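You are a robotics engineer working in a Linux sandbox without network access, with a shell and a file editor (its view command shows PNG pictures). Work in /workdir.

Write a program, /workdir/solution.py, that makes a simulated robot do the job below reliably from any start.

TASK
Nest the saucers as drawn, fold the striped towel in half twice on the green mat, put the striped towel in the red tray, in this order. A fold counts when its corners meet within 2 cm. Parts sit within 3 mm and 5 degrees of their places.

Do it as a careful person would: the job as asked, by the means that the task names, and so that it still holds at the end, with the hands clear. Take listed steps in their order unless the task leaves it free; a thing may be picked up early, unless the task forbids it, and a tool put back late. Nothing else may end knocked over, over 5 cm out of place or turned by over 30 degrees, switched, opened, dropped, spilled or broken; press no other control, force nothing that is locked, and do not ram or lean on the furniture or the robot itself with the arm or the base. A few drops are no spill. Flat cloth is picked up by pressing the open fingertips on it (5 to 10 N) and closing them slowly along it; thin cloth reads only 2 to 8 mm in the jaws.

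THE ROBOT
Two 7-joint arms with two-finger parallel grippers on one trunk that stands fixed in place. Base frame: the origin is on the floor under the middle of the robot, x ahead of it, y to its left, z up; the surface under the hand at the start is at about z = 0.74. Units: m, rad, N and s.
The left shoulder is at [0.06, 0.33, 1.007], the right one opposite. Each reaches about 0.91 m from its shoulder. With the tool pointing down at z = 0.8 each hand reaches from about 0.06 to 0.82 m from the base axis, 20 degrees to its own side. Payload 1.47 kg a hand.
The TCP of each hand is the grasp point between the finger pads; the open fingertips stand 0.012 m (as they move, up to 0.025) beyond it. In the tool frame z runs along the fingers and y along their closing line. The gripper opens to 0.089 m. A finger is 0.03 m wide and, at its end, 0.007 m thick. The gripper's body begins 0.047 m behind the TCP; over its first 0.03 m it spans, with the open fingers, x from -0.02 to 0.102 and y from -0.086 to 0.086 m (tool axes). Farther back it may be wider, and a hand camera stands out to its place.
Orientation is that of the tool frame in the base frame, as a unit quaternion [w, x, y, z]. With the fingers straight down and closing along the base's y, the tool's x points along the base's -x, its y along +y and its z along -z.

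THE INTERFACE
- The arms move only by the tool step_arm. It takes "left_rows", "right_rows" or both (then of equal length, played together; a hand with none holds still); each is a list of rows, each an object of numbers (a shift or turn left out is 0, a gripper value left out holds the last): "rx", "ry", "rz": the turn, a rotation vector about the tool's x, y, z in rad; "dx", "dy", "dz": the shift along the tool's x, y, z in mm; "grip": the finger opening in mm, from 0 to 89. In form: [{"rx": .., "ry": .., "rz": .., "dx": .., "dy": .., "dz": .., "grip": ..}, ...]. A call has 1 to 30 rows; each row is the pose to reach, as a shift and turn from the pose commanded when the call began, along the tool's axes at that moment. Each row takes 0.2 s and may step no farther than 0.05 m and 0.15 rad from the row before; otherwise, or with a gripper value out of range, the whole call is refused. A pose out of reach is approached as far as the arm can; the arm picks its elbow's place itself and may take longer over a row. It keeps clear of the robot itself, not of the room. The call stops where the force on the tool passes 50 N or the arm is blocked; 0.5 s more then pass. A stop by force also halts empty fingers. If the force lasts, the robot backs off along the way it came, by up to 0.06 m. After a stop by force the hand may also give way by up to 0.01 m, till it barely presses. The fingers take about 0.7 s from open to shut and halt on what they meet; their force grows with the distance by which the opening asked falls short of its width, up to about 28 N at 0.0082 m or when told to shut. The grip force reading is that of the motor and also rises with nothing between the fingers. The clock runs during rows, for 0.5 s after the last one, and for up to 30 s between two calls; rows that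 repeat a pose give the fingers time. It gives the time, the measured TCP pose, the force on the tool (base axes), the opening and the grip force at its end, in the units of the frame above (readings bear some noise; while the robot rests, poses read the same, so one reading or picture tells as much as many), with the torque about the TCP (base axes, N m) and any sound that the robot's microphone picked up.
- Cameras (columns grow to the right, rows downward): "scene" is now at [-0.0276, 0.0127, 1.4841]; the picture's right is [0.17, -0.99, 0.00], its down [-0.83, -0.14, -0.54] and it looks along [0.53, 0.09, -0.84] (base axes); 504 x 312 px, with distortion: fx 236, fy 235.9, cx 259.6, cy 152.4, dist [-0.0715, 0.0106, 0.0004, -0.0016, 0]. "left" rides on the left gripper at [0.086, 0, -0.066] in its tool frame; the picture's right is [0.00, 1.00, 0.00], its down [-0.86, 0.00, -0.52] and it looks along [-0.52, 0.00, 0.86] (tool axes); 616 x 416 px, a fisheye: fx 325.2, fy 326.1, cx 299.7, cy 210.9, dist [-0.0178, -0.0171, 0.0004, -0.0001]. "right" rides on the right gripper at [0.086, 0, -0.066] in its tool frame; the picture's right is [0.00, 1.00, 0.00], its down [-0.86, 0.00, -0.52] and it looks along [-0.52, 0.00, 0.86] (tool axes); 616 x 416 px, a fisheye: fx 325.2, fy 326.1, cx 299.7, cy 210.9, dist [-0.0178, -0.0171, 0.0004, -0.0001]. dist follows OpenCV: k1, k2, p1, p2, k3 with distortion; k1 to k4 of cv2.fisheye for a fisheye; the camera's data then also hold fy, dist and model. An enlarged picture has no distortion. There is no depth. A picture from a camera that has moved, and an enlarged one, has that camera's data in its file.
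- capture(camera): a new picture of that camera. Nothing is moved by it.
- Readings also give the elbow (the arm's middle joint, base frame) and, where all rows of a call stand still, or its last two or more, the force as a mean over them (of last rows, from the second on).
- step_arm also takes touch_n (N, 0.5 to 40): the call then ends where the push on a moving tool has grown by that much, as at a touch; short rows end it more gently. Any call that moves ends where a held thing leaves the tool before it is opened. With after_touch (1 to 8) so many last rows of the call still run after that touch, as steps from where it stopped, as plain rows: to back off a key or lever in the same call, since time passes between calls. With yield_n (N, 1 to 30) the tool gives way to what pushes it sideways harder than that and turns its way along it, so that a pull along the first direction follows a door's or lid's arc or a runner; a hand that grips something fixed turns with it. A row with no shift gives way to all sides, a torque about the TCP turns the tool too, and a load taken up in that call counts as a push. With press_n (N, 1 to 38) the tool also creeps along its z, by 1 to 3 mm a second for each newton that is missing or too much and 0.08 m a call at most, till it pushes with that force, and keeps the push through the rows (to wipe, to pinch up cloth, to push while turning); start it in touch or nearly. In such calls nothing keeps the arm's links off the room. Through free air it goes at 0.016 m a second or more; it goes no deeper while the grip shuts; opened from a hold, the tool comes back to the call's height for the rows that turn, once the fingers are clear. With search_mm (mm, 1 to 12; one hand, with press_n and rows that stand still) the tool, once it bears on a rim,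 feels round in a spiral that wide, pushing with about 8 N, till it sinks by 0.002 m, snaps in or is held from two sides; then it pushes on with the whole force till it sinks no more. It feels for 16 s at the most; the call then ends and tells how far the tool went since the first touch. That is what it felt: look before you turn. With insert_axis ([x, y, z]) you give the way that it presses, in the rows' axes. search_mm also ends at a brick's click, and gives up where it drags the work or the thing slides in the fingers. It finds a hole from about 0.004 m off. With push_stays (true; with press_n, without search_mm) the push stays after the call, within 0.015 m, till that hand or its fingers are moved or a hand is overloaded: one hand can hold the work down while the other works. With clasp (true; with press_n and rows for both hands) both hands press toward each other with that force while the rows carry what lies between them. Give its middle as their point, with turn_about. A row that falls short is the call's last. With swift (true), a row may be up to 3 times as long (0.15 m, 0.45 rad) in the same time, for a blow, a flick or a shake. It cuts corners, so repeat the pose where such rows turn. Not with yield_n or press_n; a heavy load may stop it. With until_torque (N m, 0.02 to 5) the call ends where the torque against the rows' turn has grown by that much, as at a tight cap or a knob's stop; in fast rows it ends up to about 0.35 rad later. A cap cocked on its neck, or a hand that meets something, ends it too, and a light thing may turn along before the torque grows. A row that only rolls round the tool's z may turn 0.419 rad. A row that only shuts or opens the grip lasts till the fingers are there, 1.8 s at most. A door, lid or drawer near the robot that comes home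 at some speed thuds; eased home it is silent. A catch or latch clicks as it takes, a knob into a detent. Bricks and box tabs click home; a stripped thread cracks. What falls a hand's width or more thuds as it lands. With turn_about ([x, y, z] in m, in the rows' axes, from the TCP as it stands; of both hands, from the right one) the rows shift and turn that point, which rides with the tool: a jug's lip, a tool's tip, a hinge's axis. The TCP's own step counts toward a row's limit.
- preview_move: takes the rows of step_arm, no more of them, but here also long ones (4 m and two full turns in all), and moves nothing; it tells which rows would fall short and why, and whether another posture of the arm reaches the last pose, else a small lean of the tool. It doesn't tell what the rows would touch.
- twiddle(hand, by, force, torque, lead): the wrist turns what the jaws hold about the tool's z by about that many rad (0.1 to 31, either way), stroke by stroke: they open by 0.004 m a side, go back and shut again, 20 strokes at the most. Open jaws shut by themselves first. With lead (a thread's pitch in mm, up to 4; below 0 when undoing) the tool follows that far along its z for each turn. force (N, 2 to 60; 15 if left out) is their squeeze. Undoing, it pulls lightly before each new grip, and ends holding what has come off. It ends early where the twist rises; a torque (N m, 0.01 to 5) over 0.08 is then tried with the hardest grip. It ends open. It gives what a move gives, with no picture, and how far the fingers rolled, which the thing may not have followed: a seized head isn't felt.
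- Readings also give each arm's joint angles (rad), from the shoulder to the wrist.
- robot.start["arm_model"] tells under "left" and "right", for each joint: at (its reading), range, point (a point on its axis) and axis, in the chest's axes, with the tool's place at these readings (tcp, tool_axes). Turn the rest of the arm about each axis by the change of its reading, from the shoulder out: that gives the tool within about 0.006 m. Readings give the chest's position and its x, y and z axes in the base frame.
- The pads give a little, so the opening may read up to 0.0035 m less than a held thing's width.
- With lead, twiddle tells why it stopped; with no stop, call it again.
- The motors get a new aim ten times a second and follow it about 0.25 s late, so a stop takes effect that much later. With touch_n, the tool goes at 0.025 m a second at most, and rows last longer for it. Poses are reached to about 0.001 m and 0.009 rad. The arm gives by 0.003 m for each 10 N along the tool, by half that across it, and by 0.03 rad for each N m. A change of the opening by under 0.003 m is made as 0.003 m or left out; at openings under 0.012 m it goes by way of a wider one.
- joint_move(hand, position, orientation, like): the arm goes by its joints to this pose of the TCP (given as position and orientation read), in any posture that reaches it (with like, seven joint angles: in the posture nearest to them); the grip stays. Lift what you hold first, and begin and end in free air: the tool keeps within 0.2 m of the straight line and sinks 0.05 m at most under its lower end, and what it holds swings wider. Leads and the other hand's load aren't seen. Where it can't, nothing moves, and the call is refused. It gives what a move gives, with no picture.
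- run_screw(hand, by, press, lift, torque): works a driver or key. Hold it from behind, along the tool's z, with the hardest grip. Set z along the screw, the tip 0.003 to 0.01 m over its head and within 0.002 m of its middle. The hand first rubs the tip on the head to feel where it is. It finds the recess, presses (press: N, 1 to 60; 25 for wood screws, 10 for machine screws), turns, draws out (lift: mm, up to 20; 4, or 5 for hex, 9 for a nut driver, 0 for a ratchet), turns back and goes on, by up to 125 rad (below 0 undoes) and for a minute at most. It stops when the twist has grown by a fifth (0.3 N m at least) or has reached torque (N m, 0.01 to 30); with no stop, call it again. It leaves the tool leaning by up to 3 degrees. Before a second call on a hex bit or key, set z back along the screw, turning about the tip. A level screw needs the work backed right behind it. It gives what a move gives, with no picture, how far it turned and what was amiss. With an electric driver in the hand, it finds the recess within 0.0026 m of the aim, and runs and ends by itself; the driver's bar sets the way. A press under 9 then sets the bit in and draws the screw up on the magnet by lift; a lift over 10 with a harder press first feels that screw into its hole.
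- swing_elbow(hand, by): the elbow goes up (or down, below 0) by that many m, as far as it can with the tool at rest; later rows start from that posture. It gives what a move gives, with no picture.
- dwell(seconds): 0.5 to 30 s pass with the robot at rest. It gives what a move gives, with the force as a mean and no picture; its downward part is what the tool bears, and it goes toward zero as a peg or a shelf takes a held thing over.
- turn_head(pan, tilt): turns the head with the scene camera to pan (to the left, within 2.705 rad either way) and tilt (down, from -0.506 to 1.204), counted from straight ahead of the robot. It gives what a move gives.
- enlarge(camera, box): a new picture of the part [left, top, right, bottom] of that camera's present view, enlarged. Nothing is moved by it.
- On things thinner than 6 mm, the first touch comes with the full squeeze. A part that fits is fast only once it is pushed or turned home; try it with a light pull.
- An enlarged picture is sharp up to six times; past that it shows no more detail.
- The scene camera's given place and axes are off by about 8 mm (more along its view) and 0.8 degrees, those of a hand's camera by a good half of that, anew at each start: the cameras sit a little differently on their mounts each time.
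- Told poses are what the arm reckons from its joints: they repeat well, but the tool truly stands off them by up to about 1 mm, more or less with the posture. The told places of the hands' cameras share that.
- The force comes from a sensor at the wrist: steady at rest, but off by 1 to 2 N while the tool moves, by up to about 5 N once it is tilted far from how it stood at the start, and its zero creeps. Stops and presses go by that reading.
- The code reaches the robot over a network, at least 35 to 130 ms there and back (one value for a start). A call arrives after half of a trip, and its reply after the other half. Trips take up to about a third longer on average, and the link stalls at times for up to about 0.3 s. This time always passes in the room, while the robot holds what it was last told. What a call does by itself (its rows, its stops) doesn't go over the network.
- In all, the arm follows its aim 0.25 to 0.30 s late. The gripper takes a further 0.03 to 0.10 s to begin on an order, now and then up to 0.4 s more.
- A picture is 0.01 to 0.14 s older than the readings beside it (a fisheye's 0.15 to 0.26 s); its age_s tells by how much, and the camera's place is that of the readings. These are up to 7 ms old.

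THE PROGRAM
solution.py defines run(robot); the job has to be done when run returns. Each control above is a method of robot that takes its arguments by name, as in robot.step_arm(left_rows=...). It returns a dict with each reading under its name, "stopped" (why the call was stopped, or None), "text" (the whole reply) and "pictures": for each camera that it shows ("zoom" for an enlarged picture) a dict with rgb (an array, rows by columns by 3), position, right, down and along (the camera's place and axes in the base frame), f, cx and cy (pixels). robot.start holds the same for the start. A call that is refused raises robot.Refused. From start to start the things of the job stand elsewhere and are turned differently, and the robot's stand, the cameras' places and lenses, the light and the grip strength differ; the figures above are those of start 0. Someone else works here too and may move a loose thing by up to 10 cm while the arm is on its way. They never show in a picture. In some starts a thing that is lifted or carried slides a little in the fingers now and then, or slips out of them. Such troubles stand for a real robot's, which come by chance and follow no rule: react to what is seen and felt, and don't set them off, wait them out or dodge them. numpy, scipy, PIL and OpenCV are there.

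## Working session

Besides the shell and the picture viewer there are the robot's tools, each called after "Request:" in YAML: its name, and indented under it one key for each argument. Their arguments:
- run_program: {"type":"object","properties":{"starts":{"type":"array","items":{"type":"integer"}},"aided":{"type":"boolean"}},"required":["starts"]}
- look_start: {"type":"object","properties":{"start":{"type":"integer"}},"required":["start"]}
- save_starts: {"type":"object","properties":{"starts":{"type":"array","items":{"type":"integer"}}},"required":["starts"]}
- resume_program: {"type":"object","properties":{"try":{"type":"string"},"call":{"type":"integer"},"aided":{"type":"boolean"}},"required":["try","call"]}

Start 0 reads:
time: 0.0
left_position: [0.443, 0.2984, 1.0058]
left_orientation: [0.0, 0.0, 1.0, 0.0]
left_ft_force: [0.0, 0.0, 0.0]
left_torque: [0.0, 0.0, 0.0]
left_opening: 0.0887
left_finger_force: 0.1
left_joint angles: [1.283, -0.63, -0.967, 2.215, -0.52, 1.353, -2.599]
left_elbow: [0.0591, 0.485, 1.2611]
right_position: [0.3797, -0.0959, 1.0618]
right_orientation: [0.0, 0.0, 1.0, 0.0]
right_ft_force: [0.0, 0.0, 0.0]
right_torque: [0.0, 0.0, 0.0]
right_opening: 0.0887
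right_finger_force: 0.0
right_joint angles: [0.878, -0.288, -0.211, 2.059, -0.061, 1.367, -2.454]
right_elbow: [0.047, -0.3629, 1.3021]
chest position: [0.0, 0.0001, 1.0068]
chest axes: [[1.0, 0.0, 0.0], [0.0, 1.0, 0.0], [0.0, 0.0, 1.0]]
head pan, tilt: [0.168, 0.998]
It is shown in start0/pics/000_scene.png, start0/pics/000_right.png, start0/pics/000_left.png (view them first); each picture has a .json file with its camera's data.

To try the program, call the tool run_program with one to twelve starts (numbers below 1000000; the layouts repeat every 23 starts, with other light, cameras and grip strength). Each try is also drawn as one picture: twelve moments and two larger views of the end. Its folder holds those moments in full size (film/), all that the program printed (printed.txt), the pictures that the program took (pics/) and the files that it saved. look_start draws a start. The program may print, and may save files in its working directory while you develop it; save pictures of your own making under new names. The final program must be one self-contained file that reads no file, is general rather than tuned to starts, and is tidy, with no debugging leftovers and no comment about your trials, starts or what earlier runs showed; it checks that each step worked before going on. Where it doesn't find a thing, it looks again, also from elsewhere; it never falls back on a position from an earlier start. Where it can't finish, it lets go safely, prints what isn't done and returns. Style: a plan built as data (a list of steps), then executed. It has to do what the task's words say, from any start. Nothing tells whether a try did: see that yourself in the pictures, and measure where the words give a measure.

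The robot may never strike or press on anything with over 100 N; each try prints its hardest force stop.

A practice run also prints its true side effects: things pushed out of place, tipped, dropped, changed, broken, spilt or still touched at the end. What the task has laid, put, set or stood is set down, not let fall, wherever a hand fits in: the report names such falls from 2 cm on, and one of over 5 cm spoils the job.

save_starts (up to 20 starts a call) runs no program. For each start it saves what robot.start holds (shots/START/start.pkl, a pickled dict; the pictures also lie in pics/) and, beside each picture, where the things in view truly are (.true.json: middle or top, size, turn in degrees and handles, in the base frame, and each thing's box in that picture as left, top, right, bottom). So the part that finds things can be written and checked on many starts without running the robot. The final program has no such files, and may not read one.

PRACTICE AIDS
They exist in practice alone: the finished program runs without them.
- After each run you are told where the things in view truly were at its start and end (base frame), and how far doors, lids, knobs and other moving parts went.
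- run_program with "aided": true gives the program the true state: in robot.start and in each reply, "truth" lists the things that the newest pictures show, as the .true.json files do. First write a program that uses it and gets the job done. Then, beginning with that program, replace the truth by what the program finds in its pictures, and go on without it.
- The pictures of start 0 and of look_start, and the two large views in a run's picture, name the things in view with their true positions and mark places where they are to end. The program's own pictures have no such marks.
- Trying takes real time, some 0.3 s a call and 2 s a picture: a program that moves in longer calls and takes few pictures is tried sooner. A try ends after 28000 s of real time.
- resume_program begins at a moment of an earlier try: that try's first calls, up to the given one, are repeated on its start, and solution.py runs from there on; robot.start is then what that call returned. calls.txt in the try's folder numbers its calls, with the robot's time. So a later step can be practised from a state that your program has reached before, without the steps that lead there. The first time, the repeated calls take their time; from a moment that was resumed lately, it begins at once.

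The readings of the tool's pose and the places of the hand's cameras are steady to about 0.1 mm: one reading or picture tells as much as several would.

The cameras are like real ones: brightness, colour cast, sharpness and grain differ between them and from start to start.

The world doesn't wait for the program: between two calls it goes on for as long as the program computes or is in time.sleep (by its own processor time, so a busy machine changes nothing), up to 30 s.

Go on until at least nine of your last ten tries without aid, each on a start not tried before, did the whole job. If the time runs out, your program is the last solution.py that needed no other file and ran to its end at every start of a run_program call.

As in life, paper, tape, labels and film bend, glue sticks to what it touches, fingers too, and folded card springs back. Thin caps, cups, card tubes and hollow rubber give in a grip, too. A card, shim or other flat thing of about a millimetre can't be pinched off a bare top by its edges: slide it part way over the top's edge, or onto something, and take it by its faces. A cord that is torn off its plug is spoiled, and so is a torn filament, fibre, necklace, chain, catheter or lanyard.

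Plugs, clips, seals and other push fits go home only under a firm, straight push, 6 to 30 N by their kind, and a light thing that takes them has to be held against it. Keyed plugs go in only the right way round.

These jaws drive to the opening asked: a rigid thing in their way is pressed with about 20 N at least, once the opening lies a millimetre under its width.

```bash
cd /workdir; ls -laR . | head -50; cat start0/pics/*.json; nproc; free -g; python3 -c "import cv2, scipy, numpy; print(cv2.__version__, scipy.__version__, numpy.__version__)"; python3 --version
```

```text
.:
total 16
drwxr-xr-x  4 agent agent 4096 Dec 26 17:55 .
drwxr-xr-x 22 root  root  4096 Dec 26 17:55 ..
drwxr-xr-x  2 agent agent 4096 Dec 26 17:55 pics
drwxr-xr-x  3 agent agent 4096 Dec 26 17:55 start0

./pics:
total 8
drwxr-xr-x 2 agent agent 4096 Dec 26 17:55 .
drwxr-xr-x 4 agent agent 4096 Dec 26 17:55 ..

./start0:
total 12
drwxr-xr-x 3 agent agent 4096 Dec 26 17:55 .
drwxr-xr-x 4 agent agent 4096 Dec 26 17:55 ..
drwxr-xr-x 2 agent agent 4096 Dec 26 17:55 pics

./start0/pics:
total 972
drwxr-xr-x 2 agent agent   4096 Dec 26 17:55 .
drwxr-xr-x 3 agent agent   4096 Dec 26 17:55 ..
-rw-r--r-- 1 agent agent    275 Jan  1  1970 000_left.json
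-rw-r--r-- 1 agent agent 387673 Jan  1  1970 000_left.png
-rw-r--r-- 1 agent agent    276 Jan  1  1970 000_right.json
-rw-r--r-- 1 agent agent 346702 Jan  1  1970 000_right.png
-rw-r--r-- 1 agent agent    277 Jan  1  1970 000_scene.json
-rw-r--r-- 1 agent agent 234570 Jan  1  1970 000_scene.png
{"position": [0.3564, 0.2991, 1.0717], "right": [-0.0009, 1.0, -0.0009], "down": [0.8556, 0.0012, 0.5178], "along": [0.5178, -0.0003, -0.8556], "f": 325.2, "cx": 299.7, "cy": 210.9, "fy": 326.1, "dist": [-0.0178, -0.0171, 0.0004, -0.0001], "model": "fisheye", "age_s": 0.201}{"position": [0.2936, -0.0956, 1.1272], "right": [-0.0006, 1.0, -0.0011], "down": [0.8552, 0.0011, 0.5184], "along": [0.5184, -0.0006, -0.8552], "f": 325.2, "cx": 299.7, "cy": 210.9, "fy": 326.1, "dist": [-0.0178, -0.0171, 0.0004, -0.0001], "model": "fisheye", "age_s": 0.205}{"position": [-0.0276, 0.0127, 1.4841], "right": [0.1673, -0.9859, 0.0], "down": [-0.8288, -0.1406, -0.5416], "along": [0.534, 0.0906, -0.8406], "f": 236.0, "cx": 259.6, "cy": 152.4, "fy": 235.9, "dist": [-0.0715, 0.0106, 0.0004, -0.0016, 0], "model": "radial", "age_s": 0.051}2
               total        used        free      shared  buff/cache   available
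Mem:               3           0           3           0           0           3
Swap:              0           0           0
4.12.0 1.16.1 2.3.5
Python 3.13.15
```

View /workdir/start0/pics/000_scene.png

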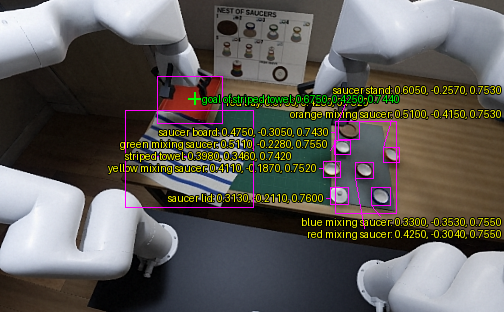

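View /workdir/start0/pics/000_right.png

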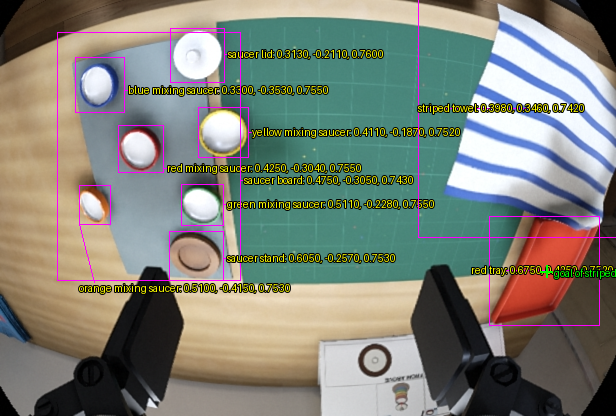

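View /workdir/start0/pics/000_left.png

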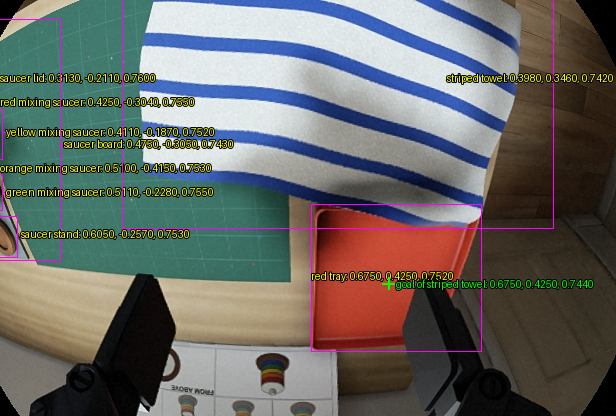

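Request:
save_starts:
  starts: [0,1,2,3,4,5,6,7,8,9,10,11]

```text
shots/0: start.pkl, pics/000_scene.true.json, pics/000_right.true.json, pics/000_left.true.json
shots/1: start.pkl, pics/000_scene.true.json, pics/000_right.true.json, pics/000_left.true.json
shots/2: start.pkl, pics/000_scene.true.json, pics/000_right.true.json, pics/000_left.true.json
shots/3: start.pkl, pics/000_scene.true.json, pics/000_right.true.json, pics/000_left.true.json
shots/4: start.pkl, pics/000_scene.true.json, pics/000_right.true.json, pics/000_left.true.json
shots/5: start.pkl, pics/000_scene.true.json, pics/000_right.true.json, pics/000_left.true.json
shots/6: start.pkl, pics/000_scene.true.json, pics/000_right.true.json, pics/000_left.true.json
shots/7: start.pkl, pics/000_scene.true.json, pics/000_right.true.json, pics/000_left.true.json
shots/8: start.pkl, pics/000_scene.true.json, pics/000_right.true.json, pics/000_left.true.json
shots/9: start.pkl, pics/000_scene.true.json, pics/000_right.true.json, pics/000_left.true.json
shots/10: start.pkl, pics/000_scene.true.json, pics/000_right.true.json, pics/000_left.true.json
shots/11: start.pkl, pics/000_scene.true.json, pics/000_right.true.json, pics/000_left.true.json
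```

Request:
save_starts:
  starts: [12,13,14,15,16,17,18,19,20,21,22]

```text
shots/12: start.pkl, pics/000_scene.true.json, pics/000_right.true.json, pics/000_left.true.json
shots/13: start.pkl, pics/000_scene.true.json, pics/000_right.true.json, pics/000_left.true.json
shots/14: start.pkl, pics/000_scene.true.json, pics/000_right.true.json, pics/000_left.true.json
shots/15: start.pkl, pics/000_scene.true.json, pics/000_right.true.json, pics/000_left.true.json
shots/16: start.pkl, pics/000_scene.true.json, pics/000_right.true.json, pics/000_left.true.json
shots/17: start.pkl, pics/000_scene.true.json, pics/000_right.true.json, pics/000_left.true.json
shots/18: start.pkl, pics/000_scene.true.json, pics/000_right.true.json, pics/000_left.true.json
shots/19: start.pkl, pics/000_scene.true.json, pics/000_right.true.json, pics/000_left.true.json
shots/20: start.pkl, pics/000_scene.true.json, pics/000_right.true.json, pics/000_left.true.json
shots/21: start.pkl, pics/000_scene.true.json, pics/000_right.true.json, pics/000_left.true.json
shots/22: start.pkl, pics/000_scene.true.json, pics/000_right.true.json, pics/000_left.true.json
```

```bash
cd /workdir; ls -R shots/0; cat shots/0/pics/000_scene.true.json; echo; python3 -c "
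import pickle, pprint
s=pickle.load(open('shots/0/start.pkl','rb'))
for k,v in s.items():
    if k=='pictures':
        for c,p in v.items():
            print(c,{a:(b if a!='rgb' else b.shape) for a,b in p.items()})
    else:
        print(k, repr(v))
"
```

```text
shots/0:
pics
start.pkl

shots/0/pics:
000_left.json
000_left.png
000_left.true.json
000_right.json
000_right.png
000_right.true.json
000_scene.json
000_scene.png
000_scene.true.json
{"time_s": 0.0, "things": [{"name": "blue mixing saucer", "centre": [0.33, -0.353, 0.755], "size": [0.058, 0.058, 0.018], "yaw": -90.0, "tilt": 0, "foot_top_z": [0.746, 0.764], "box": [371, 187, 390, 205]}, {"name": "green mixing saucer", "centre": [0.511, -0.228, 0.755], "size": [0.058, 0.058, 0.018], "yaw": 159.0, "tilt": 0, "foot_top_z": [0.746, 0.764], "box": [334, 140, 350, 154]}, {"name": "yellow mixing saucer", "centre": [0.411, -0.187, 0.752], "size": [0.058, 0.058, 0.018], "yaw": 33.0, "tilt": 9, "foot_top_z": [0.737, 0.767], "box": [323, 161, 340, 177]}, {"name": "orange mixing saucer", "centre": [0.51, -0.415, 0.753], "size": [0.058, 0.058, 0.018], "yaw": 113.0, "tilt": 11, "foot_top_z": [0.737, 0.769], "box": [383, 147, 399, 162]}, {"name": "red mixing saucer", "centre": [0.425, -0.304, 0.755], "size": [0.058, 0.058, 0.018], "yaw": 93.0, "tilt": 0, "foot_top_z": [0.746, 0.764], "box": [355, 162, 373, 178]}, {"name": "saucer lid", "centre": [0.313, -0.211, 0.76], "size": [0.057, 0.057, 0.029], "yaw": 103.0, "tilt": 0, "foot_top_z": [0.746, 0.775], "box": [330, 187, 348, 204]}, {"name": "striped towel", "centre": [0.398, 0.346, 0.742], "corners": [[0.216, 0.176, 0.722], [0.503, 0.114, 0.744], [0.582, 0.52, 0.745], [0.302, 0.575, 0.715]], "top_z": 0.772, "own_corners": [[0.582, 0.52, 0.745], [0.302, 0.575, 0.715], [0.216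, 0.176, 0.722], [0.503, 0.114, 0.744]], "lies_open": 1.0, "box": [125, 110, 253, 207]}, {"name": "green mat", "top": [0.475, 0.05, 0.74], "size": [0.48, 0.4], "yaw": -90.0}, {"name": "linen tray", "top": [0.675, 0.425, 0.744], "size": [0.204, 0.264], "yaw": -90.0}, {"name": "red tray", "centre": [0.675, 0.425, 0.752], "size": [0.21, 0.27, 0.025], "yaw": -90.0, "tilt": 0, "foot_top_z": [0.74, 0.765], "box": [157, 76, 222, 123]}, {"name": "saucer board", "centre": [0.475, -0.305, 0.743], "size": [0.2, 0.37, 0.006], "yaw": -90.0, "tilt": 0, "foot_top_z": [0.74, 0.746], "box": [335, 121, 396, 213]}, {"name": "saucer stand", "centre": [0.605, -0.257, 0.753], "size": [0.084, 0.084, 0.014], "yaw": -90.0, "tilt": 0, "foot_top_z": [0.746, 0.76], "box": [338, 121, 359, 139]}]}
stopped None
text 'time: 0.0\nleft_position: [0.443, 0.2984, 1.0058]\nleft_orientation: [0.0, 0.0, 1.0, 0.0]\nleft_ft_force: [0.0, 0.0, 0.0]\nleft_torque: [0.0, 0.0, 0.0]\nleft_opening: 0.0887\nleft_finger_force: 0.1\nleft_joint angles: [1.283, -0.63, -0.967, 2.215, -0.52, 1.353, -2.599]\nleft_elbow: [0.0591, 0.485, 1.2611]\nright_position: [0.3797, -0.0959, 1.0618]\nright_orientation: [0.0, 0.0, 1.0, 0.0]\nright_ft_force: [0.0, 0.0, 0.0]\nright_torque: [0.0, 0.0, 0.0]\nright_opening: 0.0887\nright_finger_force: 0.0\nright_joint angles: [0.878, -0.288, -0.211, 2.059, -0.061, 1.367, -2.454]\nright_elbow: [0.047, -0.3629, 1.3021]\nchest position: [0.0, 0.0001, 1.0068]\nchest axes: [[1.0, 0.0, 0.0], [0.0, 1.0, 0.0], [0.0, 0.0, 1.0]]\nhead pan, tilt: [0.168, 0.998]'
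time 0.0
left_position [0.443, 0.2984, 1.0058]
left_orientation [0.0, 0.0, 1.0, 0.0]
left_ft_force [0.0, 0.0, 0.0]
left_torque [0.0, 0.0, 0.0]
left_opening 0.0887
left_finger_force 0.1
left_joint angles [1.283, -0.63, -0.967, 2.215, -0.52, 1.353, -2.599]
left_elbow [0.0591, 0.485, 1.2611]
right_position [0.3797, -0.0959, 1.0618]
right_orientation [0.0, 0.0, 1.0, 0.0]
right_ft_force [0.0, 0.0, 0.0]
right_torque [0.0, 0.0, 0.0]
right_opening 0.0887
right_finger_force 0.0
right_joint angles [0.878, -0.288, -0.211, 2.059, -0.061, 1.367, -2.454]
right_elbow [0.047, -0.3629, 1.3021]
chest position [0.0, 0.0001, 1.0068]
chest axes [[1.0, 0.0, 0.0], [0.0, 1.0, 0.0], [0.0, 0.0, 1.0]]
head pan, tilt [0.168, 0.998]
scene {'position': array([-0.0276,  0.0127,  1.4841]), 'right': array([ 0.1673, -0.9859,  0.    ]), 'down': array([-0.8288, -0.1406, -0.5416]), 'along': array([ 0.534 ,  0.0906, -0.8406]), 'f': 236.0, 'cx': 259.6, 'cy': 152.4, 'fy': 235.9, 'dist': array([-0.0715,  0.0106,  0.0004, -0.0016,  0.    ]), 'model': 'radial', 'age_s': 0.051, 'rgb': (312, 504, 3)}
right {'position': array([ 0.2936, -0.0956,  1.1272]), 'right': array([-6.0e-04,  1.0e+00, -1.1e-03]), 'down': array([0.8552, 0.0011, 0.5184]), 'along': array([ 5.184e-01, -6.000e-04, -8.552e-01]), 'f': 325.2, 'cx': 299.7, 'cy': 210.9, 'fy': 326.1, 'dist': array([-0.0178, -0.0171,  0.0004, -0.0001]), 'model': 'fisheye', 'age_s': 0.205, 'rgb': (416, 616, 3)}
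left {'position': array([0.3564, 0.2991, 1.0717]), 'right': array([-9.e-04,  1.e+00, -9.e-04]), 'down': array([0.8556, 0.0012, 0.5178]), 'along': array([ 5.178e-01, -3.000e-04, -8.556e-01]), 'f': 325.2, 'cx': 299.7, 'cy': 210.9, 'fy': 326.1, 'dist': array([-0.0178, -0.0171,  0.0004, -0.0001]), 'model': 'fisheye', 'age_s': 0.201, 'rgb': (416, 616, 3)}
arm_model {'left': {'at': [1.28247, -0.62971, -0.96691, 2.21412, -0.51941, 1.35193, -2.59914], 'range': [[-3.05433, 3.05433], [-2.02458, 2.05949], [-3.05433, 3.05433], [-0.05236, 3.15905], [-3.05433, 3.05433], [-1.65806, 3.10669], [-3.05433, 3.05433]], 'point': [[0.06, 0.33, 0.0], [0.06, 0.33, 0.0], [0.0109, 0.4954, 0.2368], [0.0592, 0.4846, 0.2543], [0.378, 0.3376, 0.2456], [0.378, 0.3376, 0.2456], [0.4431, 0.2984, 0.1486]], 'axis': [[0.0, 0.0, -1.0], [0.9587, 0.2843, 0.0], [0.1674, -0.5647, -0.8082], [0.3553, 0.7992, -0.4848], [-0.8362, 0.5035, 0.2172], [0.5158, 0.8567, -0.0003], [0.0003, 0.0002, 1.0]], 'slides': [False, False, False, False, False, False, False], 'tcp': [0.443, 0.2983, -0.0012], 'tool_axes': [[-1.0, -0.0005, 0.0003], [-0.0005, 1.0, -0.0002], [-0.0003, -0.0002, -1.0]]}, 'right': {'at': [0.87738, -0.28868, -0.21101, 2.05896, -0.06161, 1.36572, -2.45411], 'range': [[-3.05433, 3.05433], [-2.02458, 2.05949], [-3.05433, 3.05433], [-0.05236, 3.15905], [-3.05433, 3.05433], [-1.65806, 3.10669], [-3.05433, 3.05433]], 'point': [[0.06, -0.33, 0.0], [0.06, -0.33, 0.0], [0.0067, -0.3942, 0.2809], [0.0466, -0.3633, 0.2955], [0.3209, -0.1442, 0.3015], [0.3209, -0.1442, 0.3015], [0.3797, -0.0961, 0.2045]], 'axis': [[0.0, 0.0, 1.0], [-0.7691, 0.6392, 0.0], [-0.182, -0.219, 0.9586], [-0.6237, 0.7794, 0.0596], [0.7567, 0.6212, -0.2036], [-0.6346, 0.7728, -0.0007], [0.0005, -0.0005, -1.0]], 'slides': [False, False, False, False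, False, False, False], 'tcp': [0.3798, -0.0961, 0.0547], 'tool_axes': [[-1.0, 0.0, -0.0005], [0.0, 1.0, -0.0005], [0.0005, -0.0005, -1.0]]}}
```

```bash
cd /workdir; cat > sheet.py <<'E'
import sys, pickle, cv2, numpy as np
def sheet(starts, cam, out, cols=3, scale=1.3):
    ims=[]
    for s in starts:
        p=pickle.load(open(f'shots/{s}/start.pkl','rb'))['pictures'][cam]
        im=cv2.resize(p['rgb'][:,:,::-1],None,fx=scale,fy=scale,interpolation=cv2.INTER_CUBIC)
        cv2.putText(im,str(s),(5,25),0,0.9,(0,255,255),2)
        ims.append(im)
    while len(ims)%cols: ims.append(np.zeros_like(ims[0]))
    cv2.imwrite(out,np.vstack([np.hstack(ims[i:i+cols]) for i in range(0,len(ims),cols)]))
sheet(range(0,12),'scene','v_a.png')
sheet(range(12,23),'scene','v_b.png')
E
python3 sheet.py; python3 - <<'E'
import json,pickle
for s in range(23):
    T={}
    for c in ['scene','left','right']:
        for t in json.load(open(f'/workdir/shots/{s}/pics/000_{c}.true.json'))['things']: T[t['name']]=t
    print('---',s)
    for n,t in T.items():
        if s<3 or 'mixing' not in n:
          print('  ',n,t.get('centre',t.get('top')),t.get('size'),t.get('yaw'),t.get('tilt'),t.get('own_corners',''),t.get('lies_open',''),t.get('top_z',''))
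E
```

```text
--- 0
   blue mixing saucer [0.33, -0.353, 0.755] [0.058, 0.058, 0.018] -90.0 0   
   green mixing saucer [0.511, -0.228, 0.755] [0.058, 0.058, 0.018] 159.0 0   
   yellow mixing saucer [0.411, -0.187, 0.752] [0.058, 0.058, 0.018] 33.0 9   
   orange mixing saucer [0.51, -0.415, 0.753] [0.058, 0.058, 0.018] 113.0 11   
   red mixing saucer [0.425, -0.304, 0.755] [0.058, 0.058, 0.018] 93.0 0   
   saucer lid [0.313, -0.211, 0.76] [0.057, 0.057, 0.029] 103.0 0   
   striped towel [0.398, 0.346, 0.742] None None None [[0.582, 0.52, 0.745], [0.302, 0.575, 0.715], [0.216, 0.176, 0.722], [0.503, 0.114, 0.744]] 1.0 0.772
   green mat [0.475, 0.05, 0.74] [0.48, 0.4] -90.0 None   
   linen tray [0.675, 0.425, 0.744] [0.204, 0.264] -90.0 None   
   red tray [0.675, 0.425, 0.752] [0.21, 0.27, 0.025] -90.0 0   
   saucer board [0.475, -0.305, 0.743] [0.2, 0.37, 0.006] -90.0 0   
   saucer stand [0.605, -0.257, 0.753] [0.084, 0.084, 0.014] -90.0 0   
--- 1
   blue mixing saucer [0.231, -0.316, 0.753] [0.058, 0.058, 0.018] -13.0 11   
   green mixing saucer [0.455, -0.285, 0.755] [0.058, 0.058, 0.018] 105.0 0   
   yellow mixing saucer [0.34, -0.238, 0.755] [0.058, 0.058, 0.018] 95.0 0   
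   orange mixing saucer [0.46, -0.416, 0.753] [0.058, 0.058, 0.018] -90.0 11   
   red mixing saucer [0.369, -0.353, 0.755] [0.058, 0.058, 0.018] -90.0 0   
   saucer lid [0.236, -0.207, 0.76] [0.057, 0.057, 0.029] 65.0 15   
   striped towel [0.358, 0.366, 0.742] None None None [[0.52, 0.555, 0.735], [0.222, 0.567, 0.712], [0.204, 0.164, 0.742], [0.504, 0.158, 0.744]] 0.98 0.775
   green mat [0.425, 0.05, 0.74] [0.48, 0.4] -90.0 None   
   linen tray [0.625, 0.425, 0.744] [0.204, 0.264] -90.0 None   
   saucer stand [0.555, -0.257, 0.753] [0.084, 0.084, 0.014] -90.0 0   
   saucer board [0.425, -0.305, 0.743] [0.2, 0.37, 0.006] -90.0 0   
   red tray [0.625, 0.425, 0.752] [0.21, 0.27, 0.025] -90.0 0   
--- 2
   blue mixing saucer [0.295, -0.347, 0.755] [0.058, 0.058, 0.018] -71.0 0   
   green mixing saucer [0.503, -0.18, 0.755] [0.058, 0.058, 0.018] 83.0 0   
   yellow mixing saucer [0.405, -0.156, 0.755] [0.058, 0.058, 0.018] 110.0 0   
   orange mixing saucer [0.593, -0.335, 0.755] [0.058, 0.058, 0.018] 157.0 0   
   red mixing saucer [0.43, -0.354, 0.755] [0.058, 0.058, 0.018] -104.0 0   
   saucer lid [0.279, -0.161, 0.759] [0.057, 0.057, 0.029] 6.0 11   
   striped towel [0.371, 0.467, 0.732] None None None [[0.49, 0.613, 0.635], [0.198, 0.625, 0.682], [0.258, 0.246, 0.742], [0.553, 0.295, 0.744]] 0.86 0.746
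   green mat [0.475, 0.1, 0.74] [0.48, 0.4] -90.0 None   
   linen tray [0.675, 0.475, 0.744] [0.204, 0.264] -90.0 None   
   saucer board [0.475, -0.255, 0.743] [0.2, 0.37, 0.006] -90.0 0   
   saucer stand [0.605, -0.207, 0.753] [0.084, 0.084, 0.014] -90.0 0   
   red tray [0.675, 0.475, 0.752] [0.21, 0.27, 0.025] -90.0 0   
--- 3
   saucer lid [0.307, -0.236, 0.76] [0.057, 0.057, 0.029] 150.0 0   
   striped towel [0.372, 0.39, 0.738] None None None [[0.458, 0.635, 0.721], [0.232, 0.556, 0.672], [0.285, 0.15, 0.742], [0.573, 0.234, 0.744]] 0.98 0.744
   green mat [0.475, 0.1, 0.74] [0.48, 0.4] -90.0 None   
   linen tray [0.675, 0.475, 0.744] [0.204, 0.264] -90.0 None   
   saucer board [0.475, -0.255, 0.743] [0.2, 0.37, 0.006] -90.0 0   
   saucer stand [0.605, -0.207, 0.753] [0.084, 0.084, 0.014] -90.0 0   
   red tray [0.675, 0.475, 0.752] [0.21, 0.27, 0.025] -90.0 0   
--- 4
   saucer lid [0.276, -0.365, 0.76] [0.057, 0.057, 0.029] 95.0 0   
   striped towel [0.365, 0.197, 0.743] None None None [[0.535, 0.393, 0.765], [0.246, 0.419, 0.723], [0.197, 0.007, 0.742], [0.495, -0.021, 0.744]] 1.0 0.772
   green mat [0.425, -0.1, 0.74] [0.48, 0.4] -90.0 None   
   linen tray [0.625, 0.275, 0.744] [0.204, 0.264] -90.0 None   
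   saucer stand [0.555, -0.407, 0.753] [0.084, 0.084, 0.014] -90.0 0   
   red tray [0.625, 0.275, 0.752] [0.21, 0.27, 0.025] -90.0 0   
   saucer board [0.425, -0.455, 0.743] [0.2, 0.37, 0.006] -90.0 0   
--- 5
   saucer lid [0.31, -0.323, 0.76] [0.057, 0.057, 0.029] -115.0 0   
   striped towel [0.332, 0.236, 0.74] None None None [[0.539, 0.38, 0.745], [0.272, 0.475, 0.714], [0.173, 0.095, 0.673], [0.4, -0.01, 0.744]] 0.97 0.771
   green mat [0.425, -0.05, 0.74] [0.48, 0.4] -90.0 None   
   linen tray [0.625, 0.325, 0.744] [0.204, 0.264] -90.0 None   
   red tray [0.625, 0.325, 0.752] [0.21, 0.27, 0.025] -90.0 0   
   saucer board [0.425, -0.405, 0.743] [0.2, 0.37, 0.006] -90.0 0   
   saucer stand [0.555, -0.357, 0.753] [0.084, 0.084, 0.014] -90.0 0   
--- 6
   saucer lid [0.248, -0.294, 0.76] [0.057, 0.057, 0.029] 140.0 0   
   striped towel [0.306, 0.424, 0.728] None None None [[0.482, 0.558, 0.664], [0.184, 0.556, 0.632], [0.178, 0.246, 0.684], [0.431, 0.212, 0.744]] 0.78 0.745
   green mat [0.425, 0.05, 0.74] [0.48, 0.4] -90.0 None   
   linen tray [0.625, 0.425, 0.744] [0.204, 0.264] -90.0 None   
   saucer board [0.425, -0.305, 0.743] [0.2, 0.37, 0.006] -90.0 0   
   saucer stand [0.555, -0.257, 0.753] [0.084, 0.084, 0.014] -90.0 0   
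   red tray [0.625, 0.425, 0.752] [0.21, 0.27, 0.025] -90.0 0   
--- 7
   saucer lid [0.33, -0.307, 0.76] [0.057, 0.057, 0.029] -90.0 0   
   striped towel [0.386, 0.356, 0.735] None None None [[0.529, 0.511, 0.661], [0.23, 0.509, 0.677], [0.249, 0.147, 0.742], [0.548, 0.164, 0.744]] 0.89 0.745
   green mat [0.475, 0.0, 0.74] [0.48, 0.4] -90.0 None   
   linen tray [0.675, 0.375, 0.744] [0.204, 0.264] -90.0 None   
   saucer board [0.475, -0.355, 0.743] [0.2, 0.37, 0.006] -90.0 0   
   saucer stand [0.605, -0.307, 0.753] [0.084, 0.084, 0.014] -90.0 0   
--- 8
   saucer lid [0.331, -0.29, 0.759] [0.057, 0.057, 0.029] -99.0 12   
   striped towel [0.434, 0.366, 0.733] None None None [[0.618, 0.511, 0.692], [0.325, 0.506, 0.637], [0.269, 0.19, 0.717], [0.556, 0.15, 0.744]] 0.85 0.766
   green mat [0.525, 0.0, 0.74] [0.48, 0.4] -90.0 None   
   linen tray [0.725, 0.375, 0.744] [0.204, 0.264] -90.0 None   
   saucer board [0.525, -0.355, 0.743] [0.2, 0.37, 0.006] -90.0 0   
   saucer stand [0.655, -0.307, 0.753] [0.084, 0.084, 0.014] -90.0 0   
   red tray [0.725, 0.375, 0.752] [0.21, 0.27, 0.025] -90.0 0   
--- 9
   saucer lid [0.329, -0.388, 0.76] [0.057, 0.057, 0.029] 105.0 0   
   striped towel [0.38, 0.195, 0.739] None None None [[0.461, 0.433, 0.708], [0.231, 0.356, 0.677], [0.301, -0.047, 0.742], [0.586, 0.045, 0.744]] 0.99 0.744
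   green mat [0.475, -0.1, 0.74] [0.48, 0.4] -90.0 None   
   linen tray [0.675, 0.275, 0.744] [0.204, 0.264] -90.0 None   
   saucer board [0.475, -0.455, 0.743] [0.2, 0.37, 0.006] -90.0 0   
   saucer stand [0.605, -0.407, 0.753] [0.084, 0.084, 0.014] -90.0 0   
--- 10
   saucer lid [0.286, -0.281, 0.76] [0.057, 0.057, 0.029] 21.0 15   
   striped towel [0.374, 0.39, 0.737] None None None [[0.516, 0.565, 0.679], [0.217, 0.563, 0.695], [0.238, 0.178, 0.742], [0.537, 0.197, 0.744]] 0.93 0.745
   green mat [0.475, 0.05, 0.74] [0.48, 0.4] -90.0 None   
   linen tray [0.675, 0.425, 0.744] [0.204, 0.264] -90.0 None   
   red tray [0.675, 0.425, 0.752] [0.21, 0.27, 0.025] -90.0 0   
   saucer board [0.475, -0.305, 0.743] [0.2, 0.37, 0.006] -90.0 0   
   saucer stand [0.605, -0.257, 0.753] [0.084, 0.084, 0.014] -90.0 0   
--- 11
   saucer lid [0.252, -0.2, 0.76] [0.057, 0.057, 0.029] 147.0 0   
   striped towel [0.317, 0.437, 0.736] None None None [[0.423, 0.619, 0.666], [0.179, 0.617, 0.678], [0.212, 0.206, 0.742], [0.505, 0.268, 0.744]] 0.92 0.746
   green mat [0.425, 0.1, 0.74] [0.48, 0.4] -90.0 None   
   linen tray [0.625, 0.475, 0.744] [0.204, 0.264] -90.0 None   
   saucer stand [0.555, -0.207, 0.753] [0.084, 0.084, 0.014] -90.0 0   
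   saucer board [0.425, -0.255, 0.743] [0.2, 0.37, 0.006] -90.0 0   
   red tray [0.625, 0.475, 0.752] [0.21, 0.27, 0.025] -90.0 0   
--- 12
   saucer lid [0.329, -0.356, 0.76] [0.057, 0.057, 0.029] 109.0 0   
   striped towel [0.413, 0.191, 0.742] None None None [[0.542, 0.421, 0.751], [0.246, 0.39, 0.741], [0.289, -0.03, 0.742], [0.586, 0.007, 0.744]] 1.0 0.772
   green mat [0.475, -0.1, 0.74] [0.48, 0.4] -90.0 None   
   linen tray [0.675, 0.275, 0.744] [0.204, 0.264] -90.0 None   
   red tray [0.675, 0.275, 0.752] [0.21, 0.27, 0.025] -90.0 0   
   saucer board [0.475, -0.455, 0.743] [0.2, 0.37, 0.006] -90.0 0   
   saucer stand [0.605, -0.407, 0.753] [0.084, 0.084, 0.014] -90.0 0   
--- 13
   saucer lid [0.233, -0.381, 0.759] [0.057, 0.057, 0.029] 87.0 13   
   striped towel [0.342, 0.168, 0.742] None None None [[0.518, 0.355, 0.773], [0.231, 0.402, 0.741], [0.17, -0.015, 0.727], [0.462, -0.058, 0.744]] 1.0 0.777
   green mat [0.425, -0.1, 0.74] [0.48, 0.4] -90.0 None   
   linen tray [0.625, 0.275, 0.744] [0.204, 0.264] -90.0 None   
   saucer stand [0.555, -0.407, 0.753] [0.084, 0.084, 0.014] -90.0 0   
   saucer board [0.425, -0.455, 0.743] [0.2, 0.37, 0.006] -90.0 0   
   red tray [0.625, 0.275, 0.752] [0.21, 0.27, 0.025] -90.0 0   
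--- 14
   saucer lid [0.236, -0.345, 0.76] [0.057, 0.057, 0.029] -1.0 15   
   striped towel [0.332, 0.264, 0.74] None None None [[0.491, 0.447, 0.783], [0.232, 0.467, 0.694], [0.171, 0.091, 0.7], [0.439, 0.033, 0.744]] 0.96 0.783
   green mat [0.425, -0.05, 0.74] [0.48, 0.4] -90.0 None   
   linen tray [0.625, 0.325, 0.744] [0.204, 0.264] -90.0 None   
   saucer stand [0.555, -0.357, 0.753] [0.084, 0.084, 0.014] -90.0 0   
   saucer board [0.425, -0.405, 0.743] [0.2, 0.37, 0.006] -90.0 0   
   red tray [0.625, 0.325, 0.752] [0.21, 0.27, 0.025] -90.0 0   
--- 15
   saucer lid [0.229, -0.264, 0.759] [0.057, 0.057, 0.029] 40.0 11   
   striped towel [0.315, 0.424, 0.729] None None None [[0.485, 0.562, 0.659], [0.187, 0.557, 0.635], [0.176, 0.24, 0.701], [0.448, 0.217, 0.744]] 0.8 0.745
   green mat [0.425, 0.05, 0.74] [0.48, 0.4] -90.0 None   
   linen tray [0.625, 0.425, 0.744] [0.204, 0.264] -90.0 None   
   saucer stand [0.555, -0.257, 0.753] [0.084, 0.084, 0.014] -90.0 0   
   saucer board [0.425, -0.305, 0.743] [0.2, 0.37, 0.006] -90.0 0   
   red tray [0.625, 0.425, 0.752] [0.21, 0.27, 0.025] -90.0 0   
--- 16
   saucer lid [0.278, -0.36, 0.758] [0.057, 0.057, 0.029] -167.0 10   
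   striped towel [0.35, 0.249, 0.733] None None None [[0.507, 0.409, 0.679], [0.214, 0.419, 0.673], [0.23, 0.05, 0.696], [0.495, 0.044, 0.744]] 0.83 0.745
   green mat [0.475, -0.1, 0.74] [0.48, 0.4] -90.0 None   
   linen tray [0.675, 0.275, 0.744] [0.204, 0.264] -90.0 None   
   saucer board [0.475, -0.455, 0.743] [0.2, 0.37, 0.006] -90.0 0   
   saucer stand [0.605, -0.407, 0.753] [0.084, 0.084, 0.014] -90.0 0   
--- 17
   saucer lid [0.362, -0.362, 0.76] [0.057, 0.057, 0.029] 24.0 0   
   striped towel [0.354, 0.364, 0.735] None None None [[0.532, 0.511, 0.691], [0.234, 0.506, 0.646], [0.187, 0.18, 0.742], [0.485, 0.152, 0.744]] 0.84 0.773
   green mat [0.425, 0.0, 0.74] [0.48, 0.4] -90.0 None   
   linen tray [0.625, 0.375, 0.744] [0.204, 0.264] -90.0 None   
   saucer stand [0.555, -0.307, 0.753] [0.084, 0.084, 0.014] -90.0 0   
   saucer board [0.425, -0.355, 0.743] [0.2, 0.37, 0.006] -90.0 0   
--- 18
   saucer lid [0.41, -0.181, 0.76] [0.057, 0.057, 0.029] -141.0 0   
   striped towel [0.456, 0.402, 0.738] None None None [[0.626, 0.605, 0.741], [0.329, 0.624, 0.723], [0.325, 0.209, 0.691], [0.587, 0.184, 0.744]] 0.95 0.744
   green mat [0.575, 0.1, 0.74] [0.48, 0.4] -90.0 None   
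   linen tray [0.775, 0.475, 0.744] [0.204, 0.264] -90.0 None   
   saucer board [0.575, -0.255, 0.743] [0.2, 0.37, 0.006] -90.0 0   
   saucer stand [0.705, -0.207, 0.753] [0.084, 0.084, 0.014] -90.0 0   
--- 19
   saucer lid [0.347, -0.277, 0.76] [0.057, 0.057, 0.029] -47.0 0   
   striped towel [0.417, 0.388, 0.736] None None None [[0.524, 0.569, 0.665], [0.274, 0.57, 0.681], [0.313, 0.158, 0.742], [0.606, 0.22, 0.744]] 0.92 0.746
   green mat [0.525, 0.05, 0.74] [0.48, 0.4] -90.0 None   
   linen tray [0.725, 0.425, 0.744] [0.204, 0.264] -90.0 None   
   saucer board [0.525, -0.305, 0.743] [0.2, 0.37, 0.006] -90.0 0   
--- 20
   saucer lid [0.385, -0.256, 0.76] [0.057, 0.057, 0.029] 22.0 14   
   striped towel [0.501, 0.335, 0.741] None None None [[0.566, 0.586, 0.721], [0.325, 0.481, 0.69], [0.441, 0.089, 0.742], [0.715, 0.208, 0.744]] 1.0 0.769
   green mat [0.575, 0.05, 0.74] [0.48, 0.4] -90.0 None   
   linen tray [0.775, 0.425, 0.744] [0.204, 0.264] -90.0 None   
   saucer board [0.575, -0.305, 0.743] [0.2, 0.37, 0.006] -90.0 0   
   saucer stand [0.705, -0.257, 0.753] [0.084, 0.084, 0.014] -90.0 0   
   red tray [0.775, 0.425, 0.752] [0.21, 0.27, 0.025] -90.0 0   
--- 21
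   saucer lid [0.388, -0.344, 0.759] [0.057, 0.057, 0.029] -23.0 11   
   striped towel [0.505, 0.208, 0.741] None None None [[0.591, 0.43, 0.694], [0.323, 0.371, 0.712], [0.424, -0.033, 0.742], [0.708, 0.062, 0.744]] 1.0 0.77
   green mat [0.575, -0.1, 0.74] [0.48, 0.4] -90.0 None   
   linen tray [0.775, 0.275, 0.744] [0.204, 0.264] -90.0 None   
   saucer board [0.575, -0.455, 0.743] [0.2, 0.37, 0.006] -90.0 0   
--- 22
   saucer lid [0.359, -0.346, 0.759] [0.057, 0.057, 0.029] -180.0 12   
   striped towel [0.411, 0.223, 0.737] None None None [[0.562, 0.422, 0.707], [0.266, 0.429, 0.714], [0.278, 0.016, 0.717], [0.564, 0.02, 0.744]] 0.95 0.745
   green mat [0.525, -0.1, 0.74] [0.48, 0.4] -90.0 None   
   linen tray [0.725, 0.275, 0.744] [0.204, 0.264] -90.0 None   
   saucer board [0.525, -0.455, 0.743] [0.2, 0.37, 0.006] -90.0 0   
   saucer stand [0.655, -0.407, 0.753] [0.084, 0.084, 0.014] -90.0 0   
```

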